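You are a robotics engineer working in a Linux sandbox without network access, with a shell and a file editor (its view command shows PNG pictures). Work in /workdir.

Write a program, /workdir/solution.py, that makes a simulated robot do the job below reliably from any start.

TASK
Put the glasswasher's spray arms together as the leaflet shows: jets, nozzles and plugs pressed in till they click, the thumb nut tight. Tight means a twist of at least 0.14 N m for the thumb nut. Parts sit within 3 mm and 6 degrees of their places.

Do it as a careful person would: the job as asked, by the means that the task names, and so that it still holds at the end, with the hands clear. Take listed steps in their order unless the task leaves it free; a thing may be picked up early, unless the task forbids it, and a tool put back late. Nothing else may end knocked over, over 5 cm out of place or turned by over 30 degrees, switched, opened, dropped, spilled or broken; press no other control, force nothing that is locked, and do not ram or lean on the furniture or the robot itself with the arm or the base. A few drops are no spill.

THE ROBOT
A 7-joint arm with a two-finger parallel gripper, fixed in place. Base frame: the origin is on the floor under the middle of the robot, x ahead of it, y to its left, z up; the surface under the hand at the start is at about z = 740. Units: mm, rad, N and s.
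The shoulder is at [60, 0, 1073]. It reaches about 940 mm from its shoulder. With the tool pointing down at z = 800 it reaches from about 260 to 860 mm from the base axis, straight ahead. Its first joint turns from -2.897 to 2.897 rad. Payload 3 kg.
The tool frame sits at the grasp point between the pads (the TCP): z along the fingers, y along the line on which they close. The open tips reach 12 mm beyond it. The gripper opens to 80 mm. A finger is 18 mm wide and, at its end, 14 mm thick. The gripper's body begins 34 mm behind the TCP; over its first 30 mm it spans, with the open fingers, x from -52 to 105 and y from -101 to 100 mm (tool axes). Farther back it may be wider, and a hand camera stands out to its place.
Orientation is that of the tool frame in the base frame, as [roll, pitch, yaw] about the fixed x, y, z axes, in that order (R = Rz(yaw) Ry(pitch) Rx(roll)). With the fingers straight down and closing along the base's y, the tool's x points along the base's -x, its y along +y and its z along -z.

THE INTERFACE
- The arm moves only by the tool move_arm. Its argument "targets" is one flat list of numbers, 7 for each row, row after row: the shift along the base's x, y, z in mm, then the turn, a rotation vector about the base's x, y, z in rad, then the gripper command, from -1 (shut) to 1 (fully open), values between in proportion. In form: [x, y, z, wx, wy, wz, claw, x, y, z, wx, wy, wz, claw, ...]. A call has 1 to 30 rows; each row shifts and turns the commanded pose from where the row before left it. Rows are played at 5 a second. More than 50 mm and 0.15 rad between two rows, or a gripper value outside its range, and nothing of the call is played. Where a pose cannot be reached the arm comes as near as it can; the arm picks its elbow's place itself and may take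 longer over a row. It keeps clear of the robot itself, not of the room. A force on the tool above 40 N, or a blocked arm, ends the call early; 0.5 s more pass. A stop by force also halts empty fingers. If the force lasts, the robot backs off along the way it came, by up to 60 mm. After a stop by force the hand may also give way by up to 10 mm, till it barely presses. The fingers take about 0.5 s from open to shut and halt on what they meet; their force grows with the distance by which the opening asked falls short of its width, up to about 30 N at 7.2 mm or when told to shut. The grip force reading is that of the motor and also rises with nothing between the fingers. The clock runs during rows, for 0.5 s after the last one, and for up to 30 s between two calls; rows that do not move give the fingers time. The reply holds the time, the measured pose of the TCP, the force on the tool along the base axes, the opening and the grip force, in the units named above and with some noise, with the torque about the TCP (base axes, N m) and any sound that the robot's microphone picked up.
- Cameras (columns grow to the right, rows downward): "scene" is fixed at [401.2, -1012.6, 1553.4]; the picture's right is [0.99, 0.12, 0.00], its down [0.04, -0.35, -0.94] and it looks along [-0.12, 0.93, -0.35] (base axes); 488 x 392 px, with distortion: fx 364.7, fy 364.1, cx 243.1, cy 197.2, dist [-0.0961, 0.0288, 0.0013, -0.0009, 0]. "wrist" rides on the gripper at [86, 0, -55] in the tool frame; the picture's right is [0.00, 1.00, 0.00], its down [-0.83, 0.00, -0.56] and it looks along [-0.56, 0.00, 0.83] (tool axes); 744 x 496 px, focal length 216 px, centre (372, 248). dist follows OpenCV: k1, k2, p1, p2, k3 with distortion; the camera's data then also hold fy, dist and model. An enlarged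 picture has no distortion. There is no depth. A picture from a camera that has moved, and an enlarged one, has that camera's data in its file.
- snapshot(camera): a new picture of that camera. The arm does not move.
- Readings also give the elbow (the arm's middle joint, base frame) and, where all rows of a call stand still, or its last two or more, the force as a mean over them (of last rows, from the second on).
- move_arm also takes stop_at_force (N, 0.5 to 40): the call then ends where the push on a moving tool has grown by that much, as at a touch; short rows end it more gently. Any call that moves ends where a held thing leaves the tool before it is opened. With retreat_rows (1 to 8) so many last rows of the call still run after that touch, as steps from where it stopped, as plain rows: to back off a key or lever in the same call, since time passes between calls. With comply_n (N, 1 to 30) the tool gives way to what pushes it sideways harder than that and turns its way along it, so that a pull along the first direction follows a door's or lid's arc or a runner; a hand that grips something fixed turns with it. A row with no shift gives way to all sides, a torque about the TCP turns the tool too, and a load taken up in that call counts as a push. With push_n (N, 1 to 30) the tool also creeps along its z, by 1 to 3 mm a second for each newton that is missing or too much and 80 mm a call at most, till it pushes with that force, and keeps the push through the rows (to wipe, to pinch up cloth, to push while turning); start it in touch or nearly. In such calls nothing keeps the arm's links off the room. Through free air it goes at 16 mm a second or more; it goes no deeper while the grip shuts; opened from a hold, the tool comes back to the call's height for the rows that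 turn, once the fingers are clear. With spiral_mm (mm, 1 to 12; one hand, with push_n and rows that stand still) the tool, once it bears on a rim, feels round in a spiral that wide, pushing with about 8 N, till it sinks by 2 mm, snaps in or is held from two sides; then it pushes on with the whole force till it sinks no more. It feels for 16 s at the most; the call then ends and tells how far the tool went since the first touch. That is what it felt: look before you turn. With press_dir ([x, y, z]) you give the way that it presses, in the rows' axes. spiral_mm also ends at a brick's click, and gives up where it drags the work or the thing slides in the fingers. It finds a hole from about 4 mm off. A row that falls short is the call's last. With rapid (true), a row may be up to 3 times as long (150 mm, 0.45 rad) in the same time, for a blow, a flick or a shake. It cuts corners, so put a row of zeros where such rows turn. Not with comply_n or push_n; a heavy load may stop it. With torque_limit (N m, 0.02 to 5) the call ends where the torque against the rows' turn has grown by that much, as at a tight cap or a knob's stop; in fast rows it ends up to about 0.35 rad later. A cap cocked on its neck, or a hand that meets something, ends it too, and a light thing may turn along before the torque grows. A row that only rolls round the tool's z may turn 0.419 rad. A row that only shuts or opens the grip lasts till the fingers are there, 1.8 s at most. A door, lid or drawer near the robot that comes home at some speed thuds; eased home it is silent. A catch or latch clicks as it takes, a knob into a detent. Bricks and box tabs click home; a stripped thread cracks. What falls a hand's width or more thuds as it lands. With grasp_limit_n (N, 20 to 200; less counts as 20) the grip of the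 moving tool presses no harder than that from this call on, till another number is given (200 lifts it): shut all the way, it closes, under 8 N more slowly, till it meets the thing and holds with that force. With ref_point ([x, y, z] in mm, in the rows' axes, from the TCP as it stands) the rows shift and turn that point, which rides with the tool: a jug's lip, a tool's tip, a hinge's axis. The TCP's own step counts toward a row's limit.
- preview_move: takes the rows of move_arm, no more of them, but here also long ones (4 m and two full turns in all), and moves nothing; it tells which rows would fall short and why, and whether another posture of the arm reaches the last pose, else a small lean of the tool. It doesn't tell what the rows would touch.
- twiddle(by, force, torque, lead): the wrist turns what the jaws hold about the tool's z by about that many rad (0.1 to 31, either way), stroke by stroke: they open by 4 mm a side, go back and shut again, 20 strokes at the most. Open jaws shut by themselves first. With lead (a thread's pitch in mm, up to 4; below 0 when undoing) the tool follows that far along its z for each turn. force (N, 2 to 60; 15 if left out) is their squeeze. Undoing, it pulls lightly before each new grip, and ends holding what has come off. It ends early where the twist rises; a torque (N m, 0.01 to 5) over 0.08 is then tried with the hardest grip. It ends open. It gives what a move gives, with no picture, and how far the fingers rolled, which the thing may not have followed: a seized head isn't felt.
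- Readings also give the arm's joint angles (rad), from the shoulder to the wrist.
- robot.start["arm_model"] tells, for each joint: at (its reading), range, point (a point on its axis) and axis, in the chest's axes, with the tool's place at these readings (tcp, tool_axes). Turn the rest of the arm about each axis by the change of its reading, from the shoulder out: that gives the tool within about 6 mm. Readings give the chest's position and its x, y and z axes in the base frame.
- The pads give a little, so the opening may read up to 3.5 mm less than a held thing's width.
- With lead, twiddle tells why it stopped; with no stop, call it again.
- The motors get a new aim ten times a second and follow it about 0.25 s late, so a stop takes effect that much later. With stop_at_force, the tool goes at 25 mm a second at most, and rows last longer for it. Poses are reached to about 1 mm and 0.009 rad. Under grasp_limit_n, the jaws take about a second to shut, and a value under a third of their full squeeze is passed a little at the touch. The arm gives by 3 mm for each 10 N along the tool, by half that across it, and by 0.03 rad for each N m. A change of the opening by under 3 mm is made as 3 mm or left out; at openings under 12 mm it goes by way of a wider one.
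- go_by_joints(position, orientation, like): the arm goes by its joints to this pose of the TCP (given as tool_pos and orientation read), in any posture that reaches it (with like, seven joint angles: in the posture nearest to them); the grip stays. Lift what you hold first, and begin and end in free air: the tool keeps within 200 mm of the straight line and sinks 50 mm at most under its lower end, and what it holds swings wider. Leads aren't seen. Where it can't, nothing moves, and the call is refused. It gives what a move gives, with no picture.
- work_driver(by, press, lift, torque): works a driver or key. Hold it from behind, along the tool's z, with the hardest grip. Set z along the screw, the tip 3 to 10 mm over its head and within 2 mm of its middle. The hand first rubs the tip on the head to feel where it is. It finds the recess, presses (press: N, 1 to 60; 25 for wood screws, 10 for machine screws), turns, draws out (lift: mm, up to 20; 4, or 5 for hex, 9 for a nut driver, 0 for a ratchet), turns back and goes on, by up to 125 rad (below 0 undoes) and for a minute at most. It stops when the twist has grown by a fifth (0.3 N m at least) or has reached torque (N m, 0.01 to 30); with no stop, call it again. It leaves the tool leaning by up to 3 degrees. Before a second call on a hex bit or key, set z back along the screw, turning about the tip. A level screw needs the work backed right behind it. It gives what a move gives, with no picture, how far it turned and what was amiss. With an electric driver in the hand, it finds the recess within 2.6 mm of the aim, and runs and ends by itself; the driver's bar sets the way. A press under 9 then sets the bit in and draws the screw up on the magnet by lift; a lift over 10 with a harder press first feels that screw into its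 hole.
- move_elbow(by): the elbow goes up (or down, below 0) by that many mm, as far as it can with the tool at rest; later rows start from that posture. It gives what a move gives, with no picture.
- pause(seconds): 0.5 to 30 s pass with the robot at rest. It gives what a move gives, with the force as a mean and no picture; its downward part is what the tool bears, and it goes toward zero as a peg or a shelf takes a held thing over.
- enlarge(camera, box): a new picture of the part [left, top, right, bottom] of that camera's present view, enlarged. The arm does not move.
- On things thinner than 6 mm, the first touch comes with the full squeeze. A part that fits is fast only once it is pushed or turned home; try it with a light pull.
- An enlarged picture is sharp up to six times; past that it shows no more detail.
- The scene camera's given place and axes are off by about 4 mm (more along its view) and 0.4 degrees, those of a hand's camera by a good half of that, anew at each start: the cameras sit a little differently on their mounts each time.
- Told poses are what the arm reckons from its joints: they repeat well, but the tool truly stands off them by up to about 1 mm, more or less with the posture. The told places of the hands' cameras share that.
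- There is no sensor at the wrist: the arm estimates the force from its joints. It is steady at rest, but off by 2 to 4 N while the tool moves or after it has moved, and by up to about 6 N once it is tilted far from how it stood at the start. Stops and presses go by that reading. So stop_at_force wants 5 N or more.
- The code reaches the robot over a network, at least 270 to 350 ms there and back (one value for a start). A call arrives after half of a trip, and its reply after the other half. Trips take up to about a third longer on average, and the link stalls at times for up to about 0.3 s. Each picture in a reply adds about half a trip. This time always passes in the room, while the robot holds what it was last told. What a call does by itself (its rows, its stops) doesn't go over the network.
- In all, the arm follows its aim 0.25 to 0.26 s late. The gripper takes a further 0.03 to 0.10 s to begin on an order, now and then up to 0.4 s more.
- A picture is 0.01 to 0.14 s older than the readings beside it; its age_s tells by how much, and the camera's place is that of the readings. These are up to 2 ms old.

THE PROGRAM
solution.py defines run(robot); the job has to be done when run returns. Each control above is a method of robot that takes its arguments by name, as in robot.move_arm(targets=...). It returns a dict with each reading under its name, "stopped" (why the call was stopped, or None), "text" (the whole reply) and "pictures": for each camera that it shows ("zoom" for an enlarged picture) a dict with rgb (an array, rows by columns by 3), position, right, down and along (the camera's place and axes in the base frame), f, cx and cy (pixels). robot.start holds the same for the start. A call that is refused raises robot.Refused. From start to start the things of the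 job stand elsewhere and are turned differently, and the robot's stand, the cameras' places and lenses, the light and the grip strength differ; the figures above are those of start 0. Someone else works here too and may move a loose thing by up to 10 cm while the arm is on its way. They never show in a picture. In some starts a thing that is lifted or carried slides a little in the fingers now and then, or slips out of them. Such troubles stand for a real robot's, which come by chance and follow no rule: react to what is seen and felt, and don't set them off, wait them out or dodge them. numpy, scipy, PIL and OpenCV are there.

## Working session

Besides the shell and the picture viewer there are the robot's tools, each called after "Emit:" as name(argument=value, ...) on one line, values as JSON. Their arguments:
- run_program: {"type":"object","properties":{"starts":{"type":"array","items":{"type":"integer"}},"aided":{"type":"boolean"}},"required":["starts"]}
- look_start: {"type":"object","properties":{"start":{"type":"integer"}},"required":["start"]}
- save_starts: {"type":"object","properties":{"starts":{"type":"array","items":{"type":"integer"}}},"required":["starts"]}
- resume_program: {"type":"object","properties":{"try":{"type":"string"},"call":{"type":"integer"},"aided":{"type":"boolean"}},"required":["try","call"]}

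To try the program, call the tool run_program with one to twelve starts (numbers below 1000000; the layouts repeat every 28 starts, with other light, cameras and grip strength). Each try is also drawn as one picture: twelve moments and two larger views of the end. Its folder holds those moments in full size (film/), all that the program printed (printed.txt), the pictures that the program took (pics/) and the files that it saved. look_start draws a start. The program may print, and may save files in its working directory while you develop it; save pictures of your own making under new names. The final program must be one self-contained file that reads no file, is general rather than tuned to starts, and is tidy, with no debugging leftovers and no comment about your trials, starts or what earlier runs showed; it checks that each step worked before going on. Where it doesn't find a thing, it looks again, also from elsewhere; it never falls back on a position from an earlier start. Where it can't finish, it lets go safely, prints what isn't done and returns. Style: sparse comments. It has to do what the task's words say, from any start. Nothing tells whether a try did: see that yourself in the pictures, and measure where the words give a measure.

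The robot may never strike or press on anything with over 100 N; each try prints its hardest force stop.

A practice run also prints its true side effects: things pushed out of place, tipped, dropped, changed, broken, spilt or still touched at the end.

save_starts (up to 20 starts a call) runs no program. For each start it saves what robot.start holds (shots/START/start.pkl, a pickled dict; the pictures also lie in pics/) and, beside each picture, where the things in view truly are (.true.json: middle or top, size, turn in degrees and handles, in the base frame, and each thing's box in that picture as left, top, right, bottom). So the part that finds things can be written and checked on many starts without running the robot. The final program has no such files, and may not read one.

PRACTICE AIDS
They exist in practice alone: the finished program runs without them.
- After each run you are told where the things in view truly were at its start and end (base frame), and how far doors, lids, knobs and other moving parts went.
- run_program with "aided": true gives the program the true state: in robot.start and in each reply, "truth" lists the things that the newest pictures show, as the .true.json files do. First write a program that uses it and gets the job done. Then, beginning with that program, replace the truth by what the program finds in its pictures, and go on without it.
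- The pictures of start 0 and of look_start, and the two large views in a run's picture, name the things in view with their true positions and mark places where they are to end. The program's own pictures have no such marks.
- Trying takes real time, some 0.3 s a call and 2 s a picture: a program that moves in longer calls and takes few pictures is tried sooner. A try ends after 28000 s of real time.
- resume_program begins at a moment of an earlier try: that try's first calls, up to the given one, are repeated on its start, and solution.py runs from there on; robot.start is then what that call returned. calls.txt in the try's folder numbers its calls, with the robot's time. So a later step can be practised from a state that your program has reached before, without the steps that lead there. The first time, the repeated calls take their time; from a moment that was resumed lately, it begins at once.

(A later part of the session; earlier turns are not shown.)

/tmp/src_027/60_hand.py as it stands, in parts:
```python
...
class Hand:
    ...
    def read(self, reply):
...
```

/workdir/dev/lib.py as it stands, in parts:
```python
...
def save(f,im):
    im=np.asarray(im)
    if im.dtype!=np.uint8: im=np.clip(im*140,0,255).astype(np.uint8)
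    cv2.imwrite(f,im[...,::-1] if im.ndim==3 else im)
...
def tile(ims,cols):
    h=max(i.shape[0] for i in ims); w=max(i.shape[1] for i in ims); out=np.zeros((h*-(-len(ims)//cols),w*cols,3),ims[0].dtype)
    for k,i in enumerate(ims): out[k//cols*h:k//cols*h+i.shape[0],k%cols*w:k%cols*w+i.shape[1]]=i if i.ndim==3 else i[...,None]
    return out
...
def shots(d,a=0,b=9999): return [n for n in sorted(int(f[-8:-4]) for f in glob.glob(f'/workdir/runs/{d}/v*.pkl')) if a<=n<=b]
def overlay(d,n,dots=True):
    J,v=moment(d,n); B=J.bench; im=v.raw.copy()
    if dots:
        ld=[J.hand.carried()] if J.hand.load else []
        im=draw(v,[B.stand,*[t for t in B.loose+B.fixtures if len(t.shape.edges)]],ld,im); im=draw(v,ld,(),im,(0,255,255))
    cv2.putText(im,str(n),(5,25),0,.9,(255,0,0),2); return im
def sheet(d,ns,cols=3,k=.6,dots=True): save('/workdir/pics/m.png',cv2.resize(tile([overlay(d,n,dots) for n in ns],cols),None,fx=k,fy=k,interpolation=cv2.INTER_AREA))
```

```bash
cd /workdir; cat src/60_hand.py src/75_plan.py
```

```text
class GiveUp(Exception):
    """A step that cannot be finished."""


class Retry(Exception):
    """An attempt that failed and may be made afresh."""


def slack(things, probes, p, R, cap):
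    """Free room round points that ride with the tool, at each pose."""
    return distance_to(things, p[:, None] + probes @ R.transpose(0, 2, 1), cap).min(1)


def arm_slack(things, arm, q):
    p, R, joints, _ = arm.forward(q)
    wrist, elbow = joints[:, 5], joints[:, 3]
    balls = [p - depth * R[:, :, 2] for depth in (135, 180, 225)] + [wrist + k * (elbow - wrist) for k in (0, 0.25, 0.5)]
    return (distance_to(things, np.stack(balls, 1), 120.0) - [52, 54, 62, 75, 72, 72]).min(1)


class Hand:
    """The robot's moves and pictures, in poses of the base frame."""

    def __init__(self, robot):
        self.robot, self.arm, self.lens = robot, Kinematics(robot.start), Lens()
        self.claw, self.load, self.clicks, self.lost_at = 1.0, None, 0, None
        self.read(robot.start)

    def read(self, reply):
        self.pos = np.array(reply["tool_pos"], float)
        self.R = Rotation.from_euler("xyz", reply["orientation"]).as_matrix()
        self.q, self.force = np.array(reply["joint angles"], float), np.array(reply["force"], float)
        if self.load and self.holds():
            self.lost_at = self.pos
        self.width, self.stopped, self.text = reply["width"], reply["stopped"], reply["text"]
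        self.clicks += "heard:" in self.text and "snap" in self.text.split("heard:")[1]

    def play(self, shifts, turns=None, **options):
        turns = np.zeros((len(shifts), 3)) if turns is None else turns
        rows = np.column_stack([shifts, turns, np.full(len(shifts), self.claw)])
        self.read(self.robot.move_arm(targets=rows.ravel().tolist(), **options))

    def line(self, goal, R=None, step=45.0, **options):
        shift, turn = goal - self.pos, np.zeros(3) if R is None else rotvec(R @ self.R.T)
        count = int(np.clip(np.ceil(max(norm(shift) / step, norm(turn) / 0.14)), 1, 30))
        self.play(np.tile(shift / count, (count, 1)), np.tile(turn / count, (count, 1)), **options)

    def feel_to(self, goal, R=None, step=5.0, force=9.0, near=1.5, tries=2):
        """A slow move that ends at a touch which is felt on every try; tells whether it got there."""
        for _ in range(tries):
            self.line(goal, R, step, stop_at_force=force)
            if norm(goal - self.pos) < near:
                return True
        return False

    def rise(self, height):
        self.line(self.pos + height * UP, step=20.0)

    def aim_claw(self, opening):
        self.claw = float(np.clip(opening / 40 - 1, -1, 1))

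    def grip(self, opening):
        self.aim_claw(opening)
        self.play(np.zeros((1, 3)))

    def holds(self):
        return self.claw == -1 and self.width > 8

    def check_load(self):
        if not self.holds():
            raise Retry("the part slipped out")

    def carried(self):
        return self.load.moved(self.pos, self.R)

    def body(self):
        return Thing(fingers(self.width), self.pos, self.R)

    def room(self, things, q):
        """The least free room of arm, hand and load at each posture."""
        p, R = self.arm.forward(q)[:2]
        tips = skin(fingers(max(self.width, 40 * self.claw + 40)).blocks, 9.0)
        rooms = [slack(things, probes, p, R, 30.0) for probes in (tips, HAND_SKIN)]
        if self.load:
            rooms.append(slack(things, self.load.world(skin(self.load.shape.blocks, 9.0)), p, R, 30.0))
        return np.min([*rooms, arm_slack(things, self.arm, q), self.arm.own_room(q) + 30], 0)

    def swing(self, q):
        """Goes by the joints to a posture, in legs short enough to keep near the straight line."""
        start = self.q
        for legs in range(1, 6):
            marks = np.linspace(start, q[0], 8 * legs + 1)
            path = self.arm.forward(marks)[0]
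            chords = np.linspace(path[:-1:8], path[8::8], 8, endpoint=False, axis=1).reshape(-1, 3)
            floor = np.repeat(np.minimum(path[:-1:8, 2], path[8::8, 2]), 8)
            if norm(chords - path[:-1]).max() < 150 and (floor - path[:-1, 2]).max() < 35:
                break
        for mark in marks[8::8]:
            p, R = (x[0] for x in self.arm.forward(mark)[:2])
            try:
                self.read(self.robot.go_by_joints(position=p.tolist(), orientation=roll_pitch_yaw(R).tolist(),
                                                  like=mark.tolist()))
            except self.robot.Refused:
                self.trace(mark)
            if self.stopped or norm(p - self.pos) > 8:
                raise Retry("stopped on the way")

    def trace(self, q):
        """Goes to a posture by rows that follow the path of the joints."""
        count = int(np.abs(q - self.q).max() / 0.025) + 2
        p, R = self.arm.forward(np.linspace(self.q, q, count + 1))[:2]
        shifts, turns = np.diff(p, axis=0), rotvec(R[1:] @ R[:-1].transpose(0, 2, 1))
        for first in range(0, count, 30):
            self.play(shifts[first:first + 30], turns[first:first + 30])
            if self.stopped:
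                return

    def travel(self, things, p, R, like=None):
        """Goes to a pose in free air, over whatever lies between."""
        goal, reached = self.arm.postures(p[None], R[None]) if like is None else self.arm.solve(p[None], R[None], like)
        if not reached[0]:
            raise Retry("pose out of reach")
        ends, frames, seeds = np.array([self.pos, p]), np.array([self.R, R]), np.array([self.q, goal[0]])
        for height in (0, *np.arange(ends[:, 2].min() + 20, 1260, 25)):
            tops = np.column_stack([ends[:, :2], np.maximum(ends[:, 2], height)])
            q, reached = self.arm.solve(tops, frames, seeds, 10)
            marks = int(np.abs(q[1] - q[0]).max() / 0.06 + norm(p - self.pos) / 20) + 3
            if reached.all() and self.room(things, np.linspace(*q, marks)).min() > 16:
                break
        else:
            raise Retry("no free way")
        if tops[0, 2] > self.pos[2]:
            self.rise(tops[0, 2] - self.pos[2])
        self.swing(q[1:])
        if tops[1, 2] > p[2] + 60:
            self.line(p + 50 * UP, R, 12.0)
        if tops[1, 2] > p[2] and not self.feel_to(p, R, force=12.0, near=5.0):
            raise Retry("stopped on the way down")

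    def look(self, points=None, at_load=False):
        """A picture of the whole view, or enlarged round the points; what the hand hides is masked."""
        if points is None:
            picture = self.robot.snapshot(camera="wrist")["pictures"]["wrist"]
        else:
            local = ((points - self.pos) @ self.R - CAMERA_AT) @ CAMERA_AXES
            uv = np.clip([372, 248] + 216 * local[:, :2] / np.maximum(local[:, 2:], 10), 0, [744, 430])
            half = np.clip(np.max(np.ptp(uv, axis=0) / [3, 2]) + 3, 41.5, 248) * np.array([1.5, 1])
            middle = np.clip((uv.min(0) + uv.max(0)) / 2, half, [744, 496] - half)
            picture = self.robot.enlarge(camera="wrist", box=np.r_[middle - half, middle + half].tolist())["pictures"]["zoom"]
        view = View(picture, self.lens)
        view.hide([self.body(), Thing(HAND_FRONT, self.pos, self.R)], 1.2)
        if self.load and not at_load:
            view.hide([self.carried()], 2.0)
        return view


def sight_pose(target, yaw, slant, distance):
    """The tool pose from which the camera sees the target, slant rad off the vertical toward yaw."""
    R = tool_frame(yaw, 0.3 - slant)
    return target - distance * (heading(yaw) * np.sin(slant) - UP * np.cos(slant)) - R @ CAMERA_AT, R


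SPINS = rot_z(np.radians(np.arange(0, 360, 12)))
HALF_TURNS = rot_z(np.array([0, np.pi]))
HOVER = 65.0
SIGHT_LINE = np.outer(np.linspace(0.3, 0.9, 9), CAMERA_AT)
TILTS = np.radians([0, 12, -12, 24, -24, 33, 39, -33, 45, -39, -45, 52, -52, 60, -60, 68, 76, 84, 90])


def own_frame(part):
    """The thing's frame; a round part's is spun till its y is level."""
    return part.R if part.shape in ARMS else frame_about(part.axis) @ rot_z(np.pi / 2)


def side_grip(shape, tilt, cost, spread=9):
    """The ways to pinch a round part's side with the hand at one tilt to its axis."""
    turn, (low, high) = tool_frame(0.0, tilt), shape.band
    spots = np.array([[x, 0, z] for x in np.arange(-spread, spread + 1, 3.0) for z in np.arange(-1, 15.1, 1.5)])
    line = spots[:, None] + np.linspace(-0.5, 0.5, 31)[:, None] * (high - low) * turn[2]
    touch = ((np.abs(line[..., 0]) < 7.8) & (line[..., 2] < 11)).mean(1) * (high - low)
    costs = ramp(touch, 11, 4) ** 2 + 0.025 * np.abs(spots[:, 0]) + 0.004 * spots[:, 2]
    return SimpleNamespace(turn=turn, places=((low + high) / 2 * UP - spots @ turn.T)[touch > 4], costs=costs[touch > 4],
                           width=2 * shape.radius, cost=cost, spins=SPINS, true=True)


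def top_grip(shape):
    """A pinch of a ring's topmost millimetres, for where the fingers cannot get down beside it."""
    grip = side_grip(shape, 0.0, 0.0)
    grip.places, grip.costs = np.array([(shape.high + 8.6) * UP]), np.zeros(1)
    return grip


def bar_grip(yaw, tilt, along, heights, width):
    return SimpleNamespace(turn=tool_frame(yaw, tilt), places=np.array([[along, 0, z] for z in heights]), width=width,
                           costs=0.1 * np.arange(len(heights)), cost=2 * abs(tilt) + 0.025 * abs(along),
                           spins=HALF_TURNS, true=True)


def rolling_grips(shape):
    """Pinches of a spray arm's sleeve or boss along its length, with which it can be rolled over."""
    (handle, width), grips = shape.handle, []
    spots = np.array([[x, 0, z] for x in np.arange(-7.5, 8, 1.5) for z in np.arange(3, 11, 1.0)])
    probes = np.vstack([skin(fingers(width + 6).blocks, 3.5), HAND_SKIN])
    for turn in tool_frame(np.pi / 2, np.radians(np.arange(-180, 180, 15))):
        places = handle - spots @ turn.T
        free = slack([Thing(shape, np.zeros(3))], probes, places, np.tile(turn, (len(spots), 1, 1)), 5.0) > 1.0
        costs = 0.04 * (np.abs(spots[:, 0]) + spots[:, 2])
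        grips.append(SimpleNamespace(turn=turn, places=places[free], costs=costs[free], width=width, cost=0.0,
                                     spins=HALF_TURNS, true=True))
    return grips


def tilt_cost(tilt):
    """A lowered camera sees the seat edge-on, so such tilts are dear."""
    return 0.7 * abs(tilt) + 0.15 * (tilt < 0) + 4.5 * max(-tilt - 0.35, 0)


def fitting_grips(shape):
    """Grips with which a thing can be put in its place, the handiest first."""
    if shape is WASH_ARM:
        return [bar_grip(yaw, tilt, 0, (55, 57), 22.0) for tilt in (0, -0.2, 0.3, -0.4, 0.5, 0.7) for yaw in (np.pi / 2, 0)]
    if shape is RINSE_ARM:
        return [bar_grip(0, tilt, along, (15.5, 17.5), 22.0 if along else 40.0)
                for tilt in (0, -0.2, 0.3, -0.45, 0.55) for along in (0, 33, -33, 50, -50)]
    if shape is NUT:
        return [side_grip(shape, 0.0, 0.0, 0)]
    return sorted((side_grip(shape, tilt, tilt_cost(tilt)) for tilt in TILTS), key=lambda grip: grip.cost)


def grabs(part, yaw):
    """Pinches of a push-fit part from above, across any two spots of it that friction will hold."""
    profile = np.array(part.shape.profile, float)
    section = np.linspace(profile[:-1], profile[1:], 6).reshape(-1, 1, 2)
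    outline = (section[..., :1] * heading(np.arange(36) * np.pi / 18) + section[..., 1:] * UP).reshape(-1, 3)
    spots = np.array([[x, 0, z] for x in np.arange(-9, 9.1, 1.0) for z in np.arange(4, 14, 1.2)])
    grips = []
    for tilt in (0, 0.3, -0.3, 0.6, 0.8):
        for turn in own_frame(part).T @ tool_frame(yaw + np.radians(np.arange(0, 360, 6)), tilt):
            points = outline @ turn
            ends = points[:, 1].min(), points[:, 1].max()
            zones = [points[np.abs(points[:, 1] - end) < 0.6] for end in ends]
            first, second = (zone.mean(0) for zone in zones)
            middle, skew = (first + second) / 2, np.arccos(unit(second - first)[1])
            pads = [spots[:, None] + zone - middle for zone in zones]
            margin = np.min([np.minimum(9 - np.abs(pad[..., 0]), 12 - pad[..., 2]).max(1) for pad in pads], 0)
            costs = ramp(margin, 5, 1) ** 2 + ramp(spots[:, 2], 8, 13) ** 2 + ramp(np.abs(spots[:, 0]), 3, 10) ** 2
            if skew < 0.55:
                grips.append(SimpleNamespace(turn=turn, places=(middle - spots[margin > 1.2]) @ turn.T, costs=costs[margin > 1.2],
                                             width=ends[1] - ends[0], cost=0.5 + 4 * skew ** 2 + abs(tilt),
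                                             spins=np.eye(3)[None], true=False))
    return sorted(grips, key=lambda grip: grip.cost)


def goal_set(origins, frames, costs, lifts, seats=None):
    """Poses in which a thing may be let go, from one of several heights above them."""
    count = len(frames)
    return SimpleNamespace(origins=np.broadcast_to(origins, (count, 3)), frames=np.array(frames),
                           costs=np.broadcast_to(costs, count), lifts=lifts, seats=seats or [None] * count)


class Planner:
    """Chooses the hand's poses for taking and placing; it shuns those that have failed."""

    def __init__(self, arm):
        self.arm, self.failed = arm, []

    def rate(self, things, origins, frames, turn, places, width, margin=6.0):
        """The cost of the hand's pose for each place of a grip and each frame of the thing, and the postures."""
        arm, R, p = self.arm, frames @ turn, origins + (frames @ places.T).transpose(2, 0, 1)
        crowd, strain, q = np.zeros(p.shape[:2]), np.zeros(len(R)), np.zeros((len(R), 7))
        crowd[:, (R[:, 2, 2] > 0.05) | (np.abs(R[:, 2, 1]) > 0.3)] = np.inf

        def check(probes, rise, least, ample):
            k, s = np.nonzero(np.isfinite(crowd))
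            if len(k):
                room = slack(things, probes, p[k, s] + rise * UP, R[s], ample)
                crowd[k, s] = np.maximum(crowd[k, s], np.where(room < least, np.inf, 1.5 * ramp(room, ample, least) ** 2))

        wide = fingers(width + margin).blocks
        check(skin(wide, 30.0), 0, 0.7, 3.0)
        check(HAND_SKIN[::9], 0, 3.0, 12.0)
        live = np.flatnonzero(np.isfinite(crowd).any(0))
        if not len(live):
            return crowd, q
        middle = p[:, live].mean(0)
        q[live], reached = arm.postures(middle, R[live])
        above, lifted = arm.solve(middle + HOVER * UP, R[live], q[live], 10)
        limit, poise = np.minimum(arm.ease(q[live]), arm.ease(above))
        room = arm_slack(things, arm, q[live])
        strain[live] = (ramp(limit, 0.4, 0.08) ** 2 + 1.5 * ramp(poise, 0.16, 0.04) ** 2 + ramp(room, 40, 8) ** 2
                        + 0.3 * (1 + R[live, 2, 2]) + 2 * np.abs(R[live, 2, 1]) + 0.02 * np.abs(q[live, 6]))
        crowd[:, live[~(reached & lifted & (limit > 0.07) & (poise > 0.035) & (room > 6))]] = np.inf
        check(skin(wide, 3.5), 0, 0.7, 3.0)
        check(skin(fingers(width).blocks[[0, 3]], 3.5), 0, 0.7, 3.0)
        check(HAND_SKIN, 0, 3.0, 12.0)
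        for rise in (8, 20, 40):
            check(skin(wide, 6.0), rise, 0.7, 3.0)
        for rise in (35, 70):
            check(HAND_SKIN[::2], rise, 3.0, 12.0)
        for pos, frame in self.failed:
            crowd += 0.8 * (norm(p - pos) < 8) * ((R * frame).sum((1, 2)) > 2.93)
        return crowd + strain, q

    def move(self, things, part, grips, goals, bound=np.inf):
        """The cheapest way to take a thing and bring it to one of the goals, or None."""
        best, own = None, own_frame(part)
        for grip in grips:
            if grip.cost + goals.costs.min() + 0.2 > bound or not len(grip.places):
                continue
            frames = own @ grip.spins
            take, take_q = self.rate(things, part.pos, frames, grip.turn, grip.places, grip.width)
            so_far = grip.cost + grip.costs + take.min(1)
            chosen = np.argsort(so_far)[:10]
            for lift, lift_cost in goals.lifts:
                chosen = chosen[so_far[chosen] + lift_cost + goals.costs.min() < bound]
                if not len(chosen):
                    break
                put, put_q = self.rate(things, goals.origins + lift * UP, goals.frames, grip.turn, grip.places[chosen], grip.width)
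                total = so_far[chosen, None] + put + goals.costs + lift_cost
                if part.shape.profile:
                    total += 0.6 * ramp(slack(things, SIGHT_LINE, goals.origins + 22 * UP, goals.frames @ grip.turn, 14.0), 14, 6)
                row, goal = np.unravel_index(total.argmin(), total.shape)
                if total[row, goal] < bound:
                    k, bound = chosen[row], total[row, goal]
                    spin = take[k].argmin()
                    best = SimpleNamespace(
                        cost=bound, part=part, grip=grip, lift=lift, seat=goals.seats[goal],
                        take_at=part.R.T @ frames[spin] @ grip.places[k], take_turn=part.R.T @ frames[spin] @ grip.turn,
                        take_q=take_q[spin], put_q=put_q[goal], held=Thing(part.shape, -grip.places[k] @ grip.turn, grip.turn.T),
                        target=Thing(part.shape, goals.origins[goal], goals.frames[goal]))
        return best

    def touch(self, things, spots, q):
        """The handiest way to put the shut fingertips on each of the spots in turn: TCP offset, frame and posture."""
        options = []
        for tilt in (0, 0.15, -0.15, 0.3, -0.3, 0.5, -0.5, 0.75, -0.75):
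            turn = tool_frame(0.0, tilt)
            place = turn @ [8.0 * np.sign(tilt), 0, -12]
            costs, postures = zip(*(self.rate(things, spot, SPINS, turn, place[None], 0.0, 0.0) for spot in spots))
            costs = np.max(costs, (0, 1)) + 3 * abs(tilt) + 0.3 * (tilt != 0) + 0.1 * np.abs(postures[0] - q).max(1)
            options += [(cost, spin @ place, spin @ turn, posture) for cost, spin, posture in zip(costs, SPINS, postures[0])]
        cost, *way = min(options, key=lambda option: option[0])
        return way if np.isfinite(cost) else None

    def shun(self, plan):
        R = plan.target.R @ plan.held.R.T
        self.failed += [(plan.part.world(plan.take_at), plan.part.R @ plan.take_turn), (plan.target.pos - R @ plan.held.pos, R)]
```

```bash
cd /workdir; cat src/85_choose.py src/45_parts.py; cat dev/lib.py dev/lg.sh
```

```text
PUSH_FIT_LIFTS = ((1.0, 0.0), (3.0, 0.15), (4.5, 0.45))
RING_LIFTS = ((0.7, 0.0), (5.0, 0.15), (11.0, 0.35), (22.0, 0.9), (35.0, 1.6), (52.0, 2.4))
GROUND_LIFTS = ((0.8, 0.0), (3.0, 0.4))


def seats(shape):
    """The places of a kind of part, in the frame of the hub with the wash arm along x."""
    if shape in STACK:
        return [Thing(shape, STACK[shape] * UP, rot_z(np.pi / 2 * (shape is RINSE_ARM)))]
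    bar = seats(RINSE_ARM if shape is NOZZLE else WASH_ARM)[0]
    return [Thing(shape, bar.world([along, 0, bar.shape.deck])) for along, size in bar.shape.holes.items()
            if 0 < size - shape.stem < 1]


def has_fallen(part):
    return part.axis[2] < 0.9 or part.pos[2] > RACK_Z + 25


class Chooser:
    """Decides which part goes where next."""

    def __init__(self, bench):
        self.bench, self.planner, self.laid_at = bench, Planner(bench.hand.arm), []

    def wash_arm_turns(self):
        """Ways to lay the wash arm, dearer where holes would be hard to reach or loose parts covered."""
        bench, yaws = self.bench, np.radians(np.arange(0, 360, 10))
        spots = bench.stand.pos + np.stack([heading(yaws + k * np.pi / 2) * (125 if k % 2 else 139) for k in range(4)], 1)
        radius = norm((spots - bench.foot)[..., :2])
        costs = (2 * ramp(radius, 700, 820) ** 2 + ramp(radius, 430, 330) ** 2).sum(1)
        costs += ramp(distance_to(bench.fixtures, spots + 90 * UP, 130), 85, 30).sum(1)
        for thing in (thing for thing in bench.loose if thing.shape not in ARMS):
            along, across = np.abs(np.einsum("kij,i->jk", rot_z(yaws), thing.pos - bench.stand.pos)[:2])
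            costs += 2 * ramp(np.hypot(np.maximum(along - 156, 0), across), 110, 35) ** 2
            if thing.shape in (NOZZLE, WASHER, NUT):
                costs += ramp(np.hypot(np.maximum(across - 142, 0), along), 110, 35) ** 2
        return rot_z(yaws), costs - costs.min()

    def seat_goals(self, shape, free):
        stand = self.bench.stand
        if shape is WASH_ARM:
            frames, costs = self.wash_arm_turns()
            return goal_set(stand.world(free[0].pos), frames, costs, ((1.0, 0.0), (3.5, 0.2)), free * len(frames))
        spins = HALF_TURNS if shape is RINSE_ARM else SPINS
        origins = np.repeat([stand.world(seat.pos) for seat in free], len(spins), 0)
        frames = np.concatenate([rot_z(stand.yaw + seat.yaw) @ spins for seat in free])
        lifts = PUSH_FIT_LIFTS if shape.profile else RING_LIFTS[:1 if shape is NUT else 3 if shape in ARMS else None]
        costs = 0.005 * norm((origins - stand.pos)[:, :2])
        return goal_set(origins, frames, costs - costs.min(), lifts, [seat for seat in free for _ in spins])

    def rack_goals(self, shape):
        """The empty holes of the rack in which a part of this shape can be stood up."""
        holes = self.bench.rack.world(RACK.holes[(RACK.bores > shape.stem) & (RACK.bores < shape.radius - 1.5)])
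        holes = holes[distance_to(self.bench.loose, holes + 5 * UP, 30.0) > shape.radius + 3]
        if len(holes):
            return goal_set(np.repeat(holes, len(SPINS), 0), np.tile(SPINS, (len(holes), 1, 1)), 0.0, PUSH_FIT_LIFTS)
        return None

    def free_spots(self, part):
        """The roomiest places on the trays and between them, as points on the ground."""
        bench = self.bench
        corners = np.vstack([tray.world([[x, y, 0] for x in (-95, 95) for y in (-140, 140)]) for tray in bench.trays])
        outline = cv2.convexHull(corners[:, :2].astype(np.float32))
        grid = Grid(corners.mean(0), 520, 20.0)
        points = grid.world(np.argwhere(np.ones(grid.shape)), TABLE_Z)
        points = points[[cv2.pointPolygonTest(outline, tuple(point[:2]), False) > 0 for point in points]]
        points[distance_to(bench.trays, points + 2 * UP, 1.0) < 0, 2] = TRAY_Z
        rims = np.min([np.abs((np.abs(tray.local(points)[:, :2]) - [125, 170]).max(1)) for tray in bench.trays], 0)
        others = [thing for thing in bench.things(part, TABLE) if thing.shape is not TRAY]
        room = np.min([distance_to(others, points + rise * UP, 150.0) for rise in (8, 55, 95)], 0)
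        scores = np.minimum(np.minimum(room, 45 + rims), 110) - 0.15 * np.abs(norm((points - bench.foot)[:, :2]) - 560)
        scores -= 0.1 * norm(points - part.pos) + 0.5 * np.maximum(210 - norm(points - bench.stand.pos), 0)
        scores[(rims < 35) | (room < 35)] = -np.inf
        spots = []
        while len(spots) < 3 and np.isfinite(scores.max()):
            spots.append(points[scores.argmax()])
            scores[norm(points - spots[-1]) < 90] = -np.inf
        return spots

    def straight(self, part, goals):
        return self.planner.move(self.bench.things(part), part, fitting_grips(part.shape), goals)

    def lay_arm(self, part, rolls):
        """A plan to lay a spray arm in the open, upright or on a side; its top should then face the robot."""
        bench, shape, things, tray = self.bench, part.shape, self.bench.things(part), self.bench.trays[1]
        frames = [rot_z(tray.yaw + k * np.pi / 6) @ rot([roll, 0, 0]) for k in range(12) for roll in rolls]
        others, probes = [thing for thing in things if thing.shape not in (TRAY, TABLE.shape)], skin(shape.blocks, 6.0)
        laid = []
        for spot, frame in itertools.product([*tray.world([[-50, 0, 0], [50, 0, 0]]), *self.free_spots(part)], frames):
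            for floor in (TABLE_Z, TRAY_Z, TRAY_Z + 7):
                target = Thing(shape, resting(shape, at_height(spot, floor), [frame])[0], frame)
                room = distance_to(others, target.world(probes) + 10 * UP, 60.0).min()
                if room > 10 and distance_to(bench.trays, target.world(probes) + 2 * UP, 3.0).min() > 1.5:
                    averted = 1 + target.axis @ unit(at_height(spot - bench.foot, 0))
                    laid.append((target.pos, frame, 1.5 * (floor > TRAY_Z) + ramp(room, 60, 10) + averted))
                    break
        goals = laid and goal_set(*map(np.array, zip(*laid)), (*GROUND_LIFTS, (8.0, 0.8)))
        return goals and self.planner.move(things, part, rolling_grips(shape) + fitting_grips(shape), goals)

    def aside(self, part, goals=None):
        """A plan to lay a part in a free spot, from where it can go on to the goals."""
        if part.shape in ARMS:
            return self.lay_arm(part, (0,)) or has_fallen(part) and self.lay_arm(part, (np.pi / 2, -np.pi / 2))
        shape, things, move = part.shape, self.bench.things(part), self.planner.move
        on_its_back = shape is NUT and part.axis[2] < -0.5
        leans = np.radians([90, 97, 104, 110, 82] if shape.profile or on_its_back else [0])
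        onward_grips = [side_grip(shape, tilt, tilt_cost(tilt) - 0.9 * bool(shape.profile))
                        for tilt in np.radians([76, 68, -45] if shape.profile else [0, 39])]
        best = None
        for spot in self.free_spots(part):
            yaws, costs = np.radians(np.arange(0, 360, 30)), np.zeros(12)
            if goals and not on_its_back:
                frames = rot_z(yaws if shape.profile else np.zeros(1)) @ rot([0, leans[0], 0])
                onward = [move(things, Thing(shape, origin, frame), onward_grips[:1 if shape is NUT else 3], goals)
                          for origin, frame in zip(resting(shape, spot, frames), frames)]
                costs += [0.5 * plan.cost if plan else np.inf for plan in onward]
            yaws, costs = yaws[np.isfinite(costs)], costs[np.isfinite(costs)]
            if not len(yaws):
                continue
            frames = [rot_z(yaw) @ rot([0, lean, 0]) @ half for yaw in yaws for lean in leans for half in HALF_TURNS]
            laid = goal_set(resting(shape, spot, frames), frames,
                            np.add.outer(costs, 2.5 * np.abs(leans - leans[0])).repeat(2), GROUND_LIFTS)
            turning = [side_grip(shape, tilt, 0.0) for tilt in np.radians(np.arange(-180, 180, 7.5))]
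            best = move(things, part, turning, laid, best.cost if best else np.inf) or best
            if shape.profile and (not goals or abs(part.axis[2]) < 0.7):
                frames = rot_z(yaws - bearing(part.axis)) @ own_frame(part)
                as_it_is = goal_set(resting(shape, spot, frames), frames, costs, GROUND_LIFTS)
                best = move(things, part, grabs(part, self.bench.rack.yaw), as_it_is, best.cost if best else np.inf) or best
            if not shape.profile and not best:
                # The fingertips may brush the tray's rim.
                sunk = [thing.moved(-2.5 * UP, np.eye(3)) if thing.shape is TRAY else thing for thing in things]
                best = move(sunk, part, [top_grip(shape)], laid)
            if best and costs.min() < 1.0:
                break
        return best

    def slide(self, part):
        """For a part that cannot be pinched: its top, a clear level shift toward more room, and a way to touch it."""
        bench, things = self.bench, self.bench.things(part)
        probes = part.world(skin(part.shape.blocks, 3.0))
        top = probes[probes[:, 2] > probes[:, 2].max() - 0.7].mean(0)
        shifts = heading(bench.rack.yaw + np.arange(24) * np.pi / 12)[:, None] * np.arange(0, 46, 5.0)[:, None]
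        gaps = np.minimum.accumulate(distance_to(things, probes + 2.5 * UP + shifts[..., None, :], 3.0).min(-1), 1)
        shifts = shifts[(gaps > min(gaps[0, 0], 0) - 1.0) & (norm(shifts) > 12)]
        others = [thing for thing in things if thing not in (TABLE, bench.rack, *bench.trays)]
        rims = np.min([np.abs((np.abs(tray.local(top + shifts)[:, :2]) - [125, 170])).max(1) for tray in bench.trays], 0)
        scores = sum(distance_to(others, top + shifts + rise * UP, 70.0) for rise in (0, 45)) + np.minimum(rims, 45)
        scores += 0.3 * norm(shifts) - np.maximum(norm((top + shifts - bench.foot)[:, :2]) - 780, 0)
        for shift in shifts[np.argsort(-scores)[:12]]:
            way = self.planner.touch(things, [top, top + shift / 2, top + shift], bench.hand.q)
            if way:
                return top, shift, way
        return None

    def good_moves(self, parts, goals):
        """Plans with the cost up to which each is taken at once; awkward parts go while there is room."""
        fallen = [part for part in parts if has_fallen(part)]
        for part in fallen:
            yield self.straight(part, goals), 3.2 + 3 * any(norm(part.pos - spot) < 30 for spot in self.laid_at)
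        for part in fallen:
            yield self.aside(part, goals), 4.0
        for part in parts[len(fallen):]:
            yield self.straight(part, goals), 3.5

    def last_resorts(self, parts, goals):
        bench, shape = self.bench, parts[0].shape
        for part in (part for part in parts if not has_fallen(part)):
            yield self.aside(part, goals)
        for part in parts:
            if shape.profile and not self.in_the_open(part):
                yield self.aside(part)
        holes = shape.profile and self.rack_goals(shape)
        for part in (part for part in parts if holes and has_fallen(part)):
            yield self.straight(part, holes) or self.aside(part, holes)
        for reach in (35, 70, 120):
            for blocker in nearby([thing for thing in bench.loose if thing.shape not in ARMS], parts[0].pos, reach):
                yield blocker not in parts and self.aside(blocker)

    def in_the_open(self, part):
        return any(norm(spot - part.pos) < 50 for spot in self.free_spots(part))

    def choose(self, shape, free):
        """The best next move toward getting one more part of this shape into a free seat."""
        bench, goals, best = self.bench, self.seat_goals(shape, free), None
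        parts = sorted(bench.all_of(shape),
                       key=lambda part: (part.pos[2] < RACK_Z + 25, not has_fallen(part), -norm(part.pos - bench.foot)))
        for plan, limit in self.good_moves(parts, goals):
            if plan and plan.cost < limit:
                return plan
            best = plan if plan and (not best or plan.cost < best.cost) else best
        return best or next(filter(None, self.last_resorts(parts, goals)), None)


TABLE_Z, TRAY_Z, RACK_Z = 739.3, 743.3, 757.3
STEM = 9.0


def push_fit(name, colour, radius, height, bevel, top, stem, tip, orifice):
    """A jet, plug or nozzle: the origin is at its shoulder, z runs toward its head."""
    shape = Shape(2.5).sweep([(radius, 0), (radius, height - bevel), (top, height)])
    shape.block(radius, radius, 0, height - bevel).block(top, top, 0, height)
    shape.block(stem, stem, 2 - STEM, 1).block(tip, tip, -STEM, 1)
    shape.profile = [(0, -STEM), (tip, -STEM), (stem, 2 - STEM), (stem, 0), (radius, 0), (radius, height - bevel),
                     (top, height), (0, height)]
    shape.name, shape.radius, shape.low, shape.high, shape.band = name, radius, -STEM, height, (0, height - bevel)
    shape.colour, shape.orifice, shape.stem = colour, orifice, stem
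    shape.close = Shape(1.2).sweep(shape.profile[1:-1], creases=[5])
    shape.close.blocks, shape.close.spacing = shape.blocks, 0.6
    if orifice:
        shape.close.hole(orifice, height)
    return shape


def ring(name, colour, radius, height, bore, top=None):
    """A bush, spacer or washer, or with a closed top of that radius the nut; the origin is in its underside."""
    shape = Shape(2.0).block(radius, radius, 0, height).hole(bore, 0, face=-UP)
    if top:
        shape.sweep([(radius, 0), (radius, height - 2.5), (top, height)], creases=[0, 2])
    else:
        shape.sweep([(radius, 0), (radius, height)], creases=[0, 1]).hole(bore, height)
    shape.name, shape.radius, shape.low, shape.high, shape.band = name, radius, 0.0, height, (0, height)
    shape.colour, shape.bore = colour, bore
    leans = (0.35, np.pi / 2, np.pi - 0.35) if top else (0.35, np.pi / 2)
    shape.ways = [rot(lean * heading(k * np.pi / 4)) for lean in leans for k in range(8)]
    return shape


JET = push_fit("wash jet", "blue", 10.5, 16, 3, 8.2, 6, 4.3, 3.3)
PLUG = push_fit("end plug", "red", 12, 15, 2.2, 10, 8, 6.5, 0)
NOZZLE = push_fit("rinse nozzle", "yellow", 8.5, 18, 3, 6.1, 4, 2.5, 1.9)
BUSH = ring("bearing bush", "white", 20, 12, 7.4)
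SPACER = ring("arm spacer", "black", 22, 20, 15.9)
WASHER = ring("thrust washer", "yellow", 17, 10, 7.4)
NUT = ring("thumb nut", "black", 17.3, 21, 4, top=16)

WASH_ARM = Shape().block((156, 18), 13, 0, 20).block(11, 1, 0, 54).block(9, 0, 0, 56)
WASH_ARM.sweep([(2, 20), (2, 54), (0, 56)], (9, 9), [2]).keep(lambda p: p[:, 2] > 30).hole(0, 56, (7.4, 7.4))
WASH_ARM.sweep([(13, 0), (13, 20)], (143, 5), [1])
WASH_ARM.name, WASH_ARM.deck, WASH_ARM.handle = "wash arm", 20.0, (np.array([0, 0, 47.0]), 22.0)
WASH_ARM.holes = {x * s: 8.3 if x > 120 else 6.3 for x in (40, 73, 106, 139) for s in (-1, 1)}
RINSE_ARM = Shape().block((142, 11), 6, 0, 17).block(20, 6, 0, 18)
RINSE_ARM.sweep([(6, 0), (6, 17)], (136, 5), [1]).keep(lambda p: np.abs(p[:, 0]) > 21)
RINSE_ARM.sweep([(6, 0), (6, 18)], (14, 14), [1]).keep(lambda p: (np.abs(p[:, 1]) > 11.5) | (np.abs(p[:, 0]) > 21))
RINSE_ARM.hole(0, 18, (11.4, 11.4)).hole(0, 0, (11.4, 11.4), face=-UP)
RINSE_ARM.name, RINSE_ARM.deck, RINSE_ARM.handle = "rinse arm", 17.0, (np.array([0, 15.5, 9.0]), 40.0)
RINSE_ARM.holes = {x * s: 4.3 for x in (65, 125) for s in (-1, 1)}
for spray_arm in (WASH_ARM, RINSE_ARM):
    spray_arm.ways = [rot([k * np.pi / 2, 0, 0]) for k in range(4)]
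    for along, size in spray_arm.holes.items():
        spray_arm.hole(size, spray_arm.deck, at=(along, 0))

HUB = Shape().block(70, 70, 0, 12).block(22, 22, 0, 36).block(7, 7, 0, 116).block(4, 4, 0, 132)
HUB.sweep([(70, 0), (70, 12), (25, 14), (21, 36)], creases=[1, 3]).hole(25, 14)
HUB.sweep([(7, 36), (7, 114.5), (5, 116)], creases=[1]).sweep([(3.7, 117), (3.7, 131), (3, 132)])
HUB.name = "hub"
SPINDLE_TIP = 132.0
STACK = {BUSH: 36.0, WASH_ARM: 48.0, SPACER: 68.0, RINSE_ARM: 88.0, WASHER: 106.0, NUT: 116.0}
KIT = {WASH_ARM: 1, RINSE_ARM: 1, BUSH: 1, SPACER: 1, WASHER: 1, NUT: 1, JET: 6, PLUG: 2, NOZZLE: 4}
ARMS = (WASH_ARM, RINSE_ARM)

TRAY = Shape(5.0).block((125, 170), 16, 0, 4).sweep([(16, 0), (16, 10.5)], (109, 154))
for sign in (-1, 1):
    TRAY.block((113, 1.6), 0, 0, 11, (0, sign * 168.4)).block((1.6, 158), 0, 0, 11, (sign * 123.4, 0))
    TRAY.block(4.5, 4.5, 0, 11, (sign * 118.5, 163.5)).block(4.5, 4.5, 0, 11, (sign * 118.5, -163.5))
RACK = Shape().block((100, 65), 8, -14, 0).sweep([(8, -0.1), (8, 0)], (92, 57)).keep(lambda p: p[:, 2] > -0.05)
RACK.holes = np.array([[50.0 * column - 75, 45 * row - 45, 0] for column in range(4) for row in range(3)])
RACK.bores = np.array([6.8 if x < 0 else 8.8 if y > 0 else 4.8 for x, y, _ in RACK.holes])
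for (x, y, _), size in zip(RACK.holes, RACK.bores):
    RACK.hole(size, 0, at=(x, y))
RACK_IN_TRAY = np.array([0.0, -80.0, RACK_Z - TABLE_Z])
LEAFLET = Shape(8.0).block((215, 160), 0, -30, 0, (0, 155))
LEAFLET_LEAN = 0.55
TABLE = Thing(Shape().block(3000, 0, -100, 0), [0, 0, TABLE_Z])


def fingers(opening):
    shape = Shape()
    for side in (-1, 1):
        for inner, outer, half, low, high in ((0, 14.3, 9, -6, 12), (0, 19, 10, -13, -6), (2, 24.5, 10.5, -34, -13)):
            shape.block((half, (outer - inner) / 2), 0, low, high, (0, side * (opening / 2 + (inner + outer) / 2)))
    return shape


HAND = Shape().block((21, 101), 6, -50, -34).block((31, 102), 10, -105, -50).block((14, 30), 0, -82, -44, (-38, 0))
HAND.block((25, 14), 0, -105, -72, (55, 0))
HAND_FRONT = Shape().block((19, 400), 0, -60, -37)
HAND_SKIN = np.vstack([skin(HAND.blocks, 11.0), CAMERA_AT + skin([[0, 0, -12.5, 14, 13, 12.5, 0]], 7.0) @ CAMERA_AXES.T])


import glob,json,pickle,time,os,sys
exec(''.join(open(f).read() for f in sorted(glob.glob('/workdir/src/*.py'))))
np.set_printoptions(precision=2,suppress=True,linewidth=200)
def load(f):
    c=json.load(open(f[:-4]+'.json')); c['rgb']=cv2.imread(f)[...,::-1].copy(); return c
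def save(f,im):
    im=np.asarray(im)
    if im.dtype!=np.uint8: im=np.clip(im*140,0,255).astype(np.uint8)
    cv2.imwrite(f,im[...,::-1] if im.ndim==3 else im)
def truth(s):
    seen={}
    for c in('scene','wrist'):
        for t in json.load(open(f'/workdir/shots/{s%28}/pics/000_{c}.true.json'))['things']: seen[(t['name'],tuple(t['centre']))]=t
    return list(seen.values())
def tile(ims,cols):
    h=max(i.shape[0] for i in ims); w=max(i.shape[1] for i in ims); out=np.zeros((h*-(-len(ims)//cols),w*cols,3),ims[0].dtype)
    for k,i in enumerate(ims): out[k//cols*h:k//cols*h+i.shape[0],k%cols*w:k%cols*w+i.shape[1]]=i if i.ndim==3 else i[...,None]
    return out
def draw(v,things,others=(),im=None,col=(255,0,255)):
    im=v.raw.copy() if im is None else im
    for t in things:
        for u in v.project(visible_edges(t,v,others)[0]): cv2.circle(im,tuple(np.round(u*8).astype(int)),6,col,-1,cv2.LINE_AA,3)
    return im
def dims(make,x,sets,reaches=(3,2,1.5,1,1,.7,.7,.5),lens=None,slack=level(20,1,.1,.003)):
    """sets: list of (thing, views)"""
    from scipy.spatial import cKDTree
    x=np.array(x,float); x0=x.copy(); n=len(x); z0=[t.pos.copy() for t,_ in sets]
    for reach in reaches:
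        S=make(*x); P=[make(*(x+.004*np.eye(n)[i])) for i in range(n)]; T=cKDTree(S.edges[:,0]); J=[];O=[];W=[]
        N=n+6*len(sets)+6
        for k,(t,vs) in enumerate(sets):
            t.shape=S
            for v in vs:
                p,m,o,w,px=match_edges(t,v,reach)
                if not len(p): continue
                i=T.query(t.local(p))[1]; j=np.zeros((len(p),N))
                for c,q in enumerate(P):
                    if len(q.edges)==len(S.edges): j[:,c]=(((q.edges[i,0]-S.edges[i,0])@t.R.T)*m).sum(1)/.004
                j[:,n+6*k:n+6*k+6]=np.c_[m,np.cross(p-t.pos,m)]
                if lens: j[:,-6:]=-np.c_[np.cross(p-v.eye,m)@v.axes/200,m@v.axes]
                J.append(j);O.append(o);W.append(w/np.hypot(.1,.3*px)**2/9)
        J,O,W=map(np.concatenate,(J,O,W)); s=np.zeros(N); pr=np.diag(1/np.r_[np.ones(n)*2,np.tile(slack,len(sets)),np.ones(6)]**2)
        d=np.r_[x-x0,np.concatenate([np.r_[t.pos-z,rotvec(t.R@rot_z(t.yaw).T)] for (t,_),z in zip(sets,z0)]),np.zeros(6)]
        for wd in(2,3,4):
            w=W/(1+((O-J@s)/(reach/wd))**2)**2; H=J.T*w@J+pr; s=np.linalg.solve(H,J.T@(w*O)-pr@d)
        x+=s[:n]
        for k,(t,vs) in enumerate(sets):
            t.pos=t.pos+s[n+6*k:n+6*k+3]; t.R=rot(s[n+6*k+3:n+6*k+6])@t.R
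        if lens:
            lens.error=lens.error+s[-6:]
            for t,vs in sets:
                for v in vs: v.mount(lens.error)
    print(make.__name__,dict(zip(make.__code__.co_varnames,np.round(x,2).tolist())),'sd',np.sqrt(np.diag(np.linalg.inv(H)))[:n],'med',np.median(abs(O)).round(3),[t.pos for t,_ in sets][:3],lens.error if lens else '')
    return x
def views(d,lens=None):
    L=lens or Lens(); out=[]
    for tag,pos,R,w,told,f,c,png in pickle.load(open(d+'/views.pkl','rb')):
        v=View(dict(rgb=cv2.imdecode(png,1),position=told[0],right=told[1][:,0],down=told[1][:,1],along=told[1][:,2],f=f,cx=c[0]+.5,cy=c[1]+.5),L)
        v.hide([Thing(fingers(w),pos,R),Thing(HAND_FRONT,pos,R)],2.5); v.tag=tag; v.hand=(pos,R,w); out.append(v)
    if lens is None: balance(out[0],out[0].raw[465:])
    return out
SH={s.name:s for s in(JET,PLUG,NOZZLE,BUSH,SPACER,WASHER,NUT,HUB,WASH_ARM,RINSE_ARM)}; SH.update(tray=TRAY,rack=RACK,leaflet=LEAFLET)
def crop(v,t,size=110,half=22,name=None,others=(),dots=True):
    c=head_middle(t) if hasattr(t.shape,'band') else t.pos; u=v.project(c); k=size/2/(half*v.f/max(v.depth(c),1))
    im=np.clip(v.raw*v.lens.gain*150,0,255).astype(np.uint8) if name is None else np.repeat(np.clip(v.map(name)*170,0,255).astype(np.uint8)[...,None],3,2)
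    M=np.array([[k,0,size/2-k*u[0]],[0,k,size/2-k*u[1]]]); im=cv2.warpAffine(im,M,(size,size),flags=cv2.INTER_CUBIC)
    if dots:
      for p in v.project(visible_edges(t,v,others)[0]):
        p=np.round(M@np.r_[p,1]).astype(int)
        if 0<=p.min() and p.max()<size: im[p[1],p[0]]=(255,0,255) if t.shape.colour!='red' else (0,255,0)
    return im
SH.update(table=TABLE.shape)
def unpk(t):
    if t is None: return None
    if isinstance(t[0],str): return TABLE if t[0]=='table' else Thing(SH[t[0]],t[1],t[2])
    s=Shape(); s.blocks=t[0]; return Thing(s,t[1],t[2])
class Fake:
    class Refused(Exception): pass
    def __init__(s,n): s.start=pickle.load(open(f'/workdir/shots/{n%28}/start.pkl','rb'))
def job_from(W,n=0):
    J=Job(Fake(n)); B=J.bench; B.fixtures=[unpk(t) for t in W['fixtures']]; B.loose=[unpk(t) for t in W['loose']]
    B.trays=[t for t in B.fixtures if t.shape is TRAY]; B.rack=([t for t in B.fixtures if t.shape is RACK]+[None])[0]; B.stand=unpk(W['stand'])
    for t in W['mounted']: B.add_mounted(unpk(t))
    B.wanted={SH[k]:v for k,v in W['wanted'].items()}; J.hand.q=W['q']; J.hand.load=unpk(W['load']); J.hand.lens.error=W['err']; J.hand.lens.gain=W['gain']
    return J
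def moment(d,n):
    pos,R,w,told,f,c,err,gain,jpg,W=pickle.load(open(f'/workdir/runs/{d}/v{n:04d}.pkl','rb'))
    J=job_from(W,int(d.split('start')[1].split('_')[0])); H=J.hand; H.pos,H.R,H.width=pos,R,w
    v=View(dict(rgb=cv2.imdecode(jpg,1)[...,::-1].copy(),position=told[0],right=told[1][:,0],down=told[1][:,1],along=told[1][:,2],f=f,cx=c[0]+.5,cy=c[1]+.5),H.lens)
    v.hide([H.body(),Thing(HAND_FRONT,pos,R)],1.2); return J,v
def shots(d,a=0,b=9999): return [n for n in sorted(int(f[-8:-4]) for f in glob.glob(f'/workdir/runs/{d}/v*.pkl')) if a<=n<=b]
def overlay(d,n,dots=True):
    J,v=moment(d,n); B=J.bench; im=v.raw.copy()
    if dots:
        ld=[J.hand.carried()] if J.hand.load else []
        im=draw(v,[B.stand,*[t for t in B.loose+B.fixtures if len(t.shape.edges)]],ld,im); im=draw(v,ld,(),im,(0,255,255))
    cv2.putText(im,str(n),(5,25),0,.9,(255,0,0),2); return im
def sheet(d,ns,cols=3,k=.6,dots=True): save('/workdir/pics/m.png',cv2.resize(tile([overlay(d,n,dots) for n in ns],cols),None,fx=k,fy=k,interpolation=cv2.INTER_AREA))
#!/bin/bash
# usage: lg.sh dir [from to] : brief log
f=/workdir/runs/$1/log.txt
if [ -n "$2" ]; then awk -v a=$2 -v b=$3 '{n=substr($1,2)+0} /^\[[0-9]+\]/ && n>=a && n<=b' $f; else grep -E "${P:-RETRY|False|END|Error|find_stand|thud|left the|File}" $f; fi | sed 's/  */ /g; s/\[ /[/g; s/follow_//; s/look_past_//; s/stopped in row [0-9]*: the force on the tool changed[^|]*/TOUCH/; s/wash //g; s/rinse nozzle/nozzle/g; s/end plug/plug/g; s/===== //'"; s/'//g" | cut -c1-${W:-210}
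```

```bash
cd /workdir; cat > /tmp/a1.py <<'E'
exec(open('/workdir/dev/lib.py').read())
d=sys.argv[1]; a,b=int(sys.argv[2]),int(sys.argv[3]); n=int(sys.argv[4]) if len(sys.argv)>4 else 9
ns=shots(d,a,b); print(ns)
sheet(d,ns[:n],3,.6,False)
E
OMP_NUM_THREADS=1 python3 /tmp/a1.py 028_start22 364 420; W=170 dev/lg.sh 028_start22 355 480 | head -70
```

```text
[365, 367, 369, 371, 373, 375, 377, 379, 381, 383, 385, 387, 389, 391, 393, 395, 397, 399, 401, 403, 405, 407, 409, 411, 413, 415, 417, 419]
[355] loose: True d[-0.11 -0.06 -0.25] a0.0 s0.91 
[359] take: w32.3 
[363] DROPPED thrust washer [-49.73 8.24 187.41]
[363] RETRY in mount: test drop | [48.2 612.9 926.1] w0.0 None
[371] scan: [48.2 612.9 926.1] 170 new: [] gone: [] (4s)
[379] scan: [97.93 604.66 738.69] 95 new: [] gone: [] (4s)
[387] scan: [390.66 546.27 739.24] 200 new: [] gone: [] (5s)
[395] scan: [390.27 726.27 739.24] 200 new: [] gone: [] (4s)
[403] scan: [97.93 604.66 738.69] 230 new: [] gone: [] (3s)
[411] scan: [-212.1 570.54 739.3 ] 200 new: [] gone: [] (3s)
[419] scan: [-213.13 750.54 739.3 ] 200 new: [] gone: [] (4s)
[427] scan: [318.2 612.9 926.1] 190 new: [] gone: [] (5s)
[435] scan: [183.2 846.73 926.1 ] 190 new: [thrust washer [52.2 646.4 762.2] t42 s0.76] gone: [] 
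[439] stand: True d[0.02 -0.1 -0.39] r[0.01 0.01 -0.5 ] s0.70 
[446] turn_arms: 1.57 {upper_alone: True} yaw -0.82 
[449] stand: True d[-0.12 0.36 0.51] r[0.02 -0.06 -0.35] s0.74 
[454] turn_arms: -1.50 {} yaw -2.32 
[468] scan: [52.19 646.35 762.2 ] 80 new: [] gone: [thrust washer [52.2 646.4 762.2] t42 s0.76] (5s)
[471] stand: True d[0.11 -0.51 -0.48] r[-0.09 -0.05 0.15] s0.73 
[476] turn_arms: 0.80 {} yaw -1.51 
[476] RETRY in next_plan: the thrust washer cannot be got at | [98.5 604.9 898.1] w53.7 None
```

View /workdir/pics/m.png

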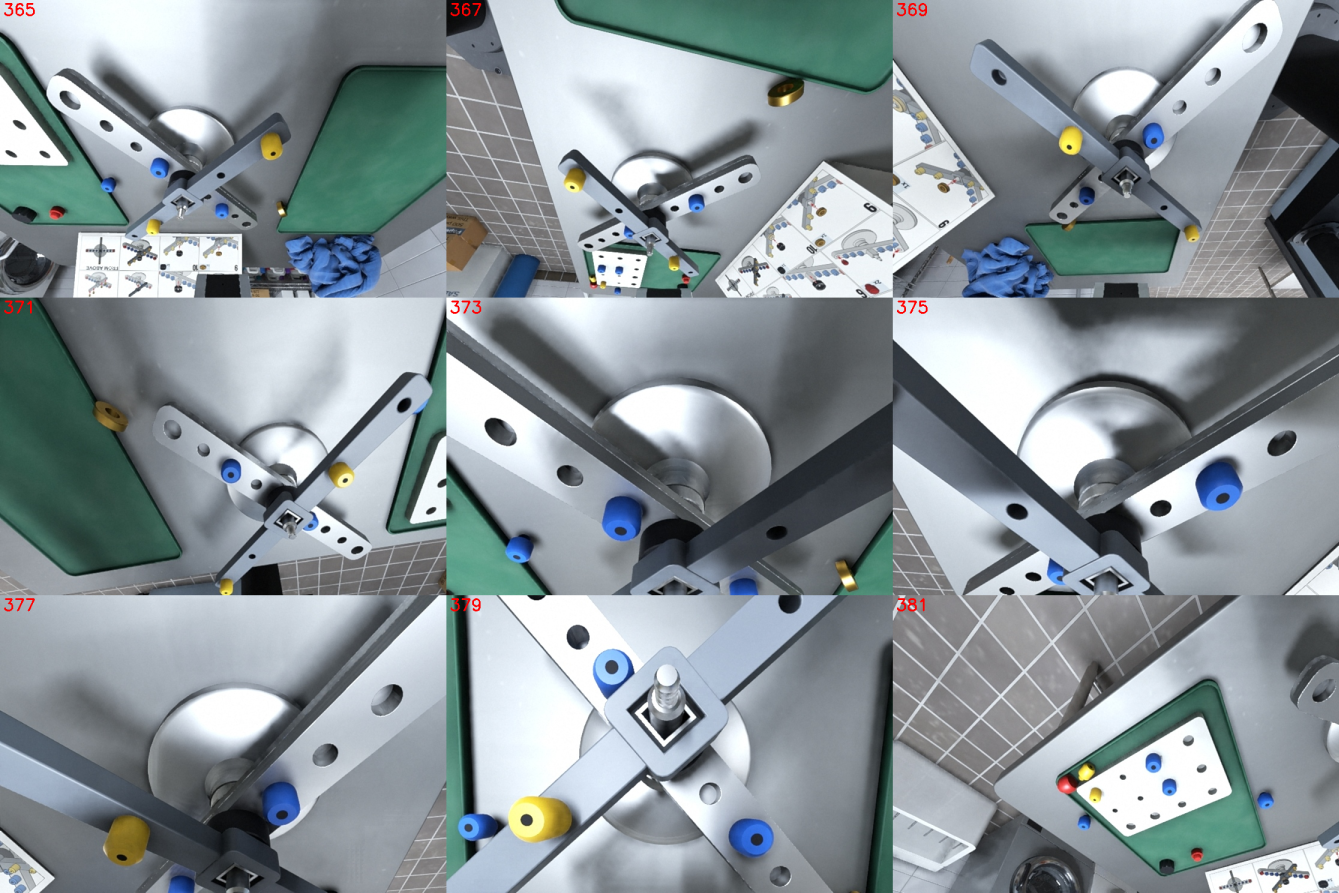

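```bash
cd /workdir; P="DROPPED" dev/lg.sh 028_start26;  P="DROPPED" dev/lg.sh 028_start24; cat > /tmp/a1.py <<'E'
exec(open('/workdir/dev/lib.py').read())
ims=[]
for d,a in (('028_start26',416),('028_start24',350)):
    ns=shots(d,a,9999)[:6]; ims+=[overlay(d,n,False) for n in ns]
save('/workdir/pics/m.png',cv2.resize(tile(ims,3),None,fx=.6,fy=.6,interpolation=cv2.INTER_AREA))
E
OMP_NUM_THREADS=1 python3 /tmp/a1.py; cat /tmp/x2.py
```

```text
[58] DROPPED arm [10.07 -51.68 229.26]
[415] DROPPED thrust washer [-62.22 -57.7 189.37]
[53] DROPPED arm [-47.15 -43.22 228.6 ]
[349] DROPPED thrust washer [-27.98 -59.07 186.95]

ORDER = (BUSH, WASH_ARM, JET, SPACER, RINSE_ARM, NOZZLE, WASHER, NUT)
_seats = seats
def seats(shape):
    s = _seats(shape)
    return s[1:3] if shape.profile else s
_D = SimpleNamespace(todo=None, rng=None)
_bring = Job.bring
def _b2(self):
    hand, shape = self.hand, self.plan.seat.shape
    if _D.todo is None:
        _D.rng = np.random.default_rng(int(abs(hand.robot.start['tool_pos'][0]) * 10))
        _D.todo = [[JET, NOZZLE], [WASH_ARM, WASHER], [RINSE_ARM, NOZZLE], [SPACER, NUT]][_D.rng.integers(4)]
        log('DROPS', [s.name for s in _D.todo])
    if shape in _D.todo:
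        _D.todo.remove(shape)
        p, R = self.seat_pose((STEM if shape.profile else SPINDLE_TIP - self.plan.seat.pos[2]) + 40)
        st = self.bench.stand.pos
        a = bearing(self.bench.foot - st) + _D.rng.uniform(-1.7, 1.7)
        p = at_height(st, max(p[2], 895)) + _D.rng.uniform(45, 95) * heading(a)
        hand.travel(self.bench.things(), p, R)
        hand.lost_at = hand.pos
        hand.grip(hand.width + 12); hand.grip(0)
        log('[%d] DROPPED' % _S.calls, shape.name, hand.pos - st)
        raise Retry('test drop')
    return _bring(self)
Job.bring = _b2
```

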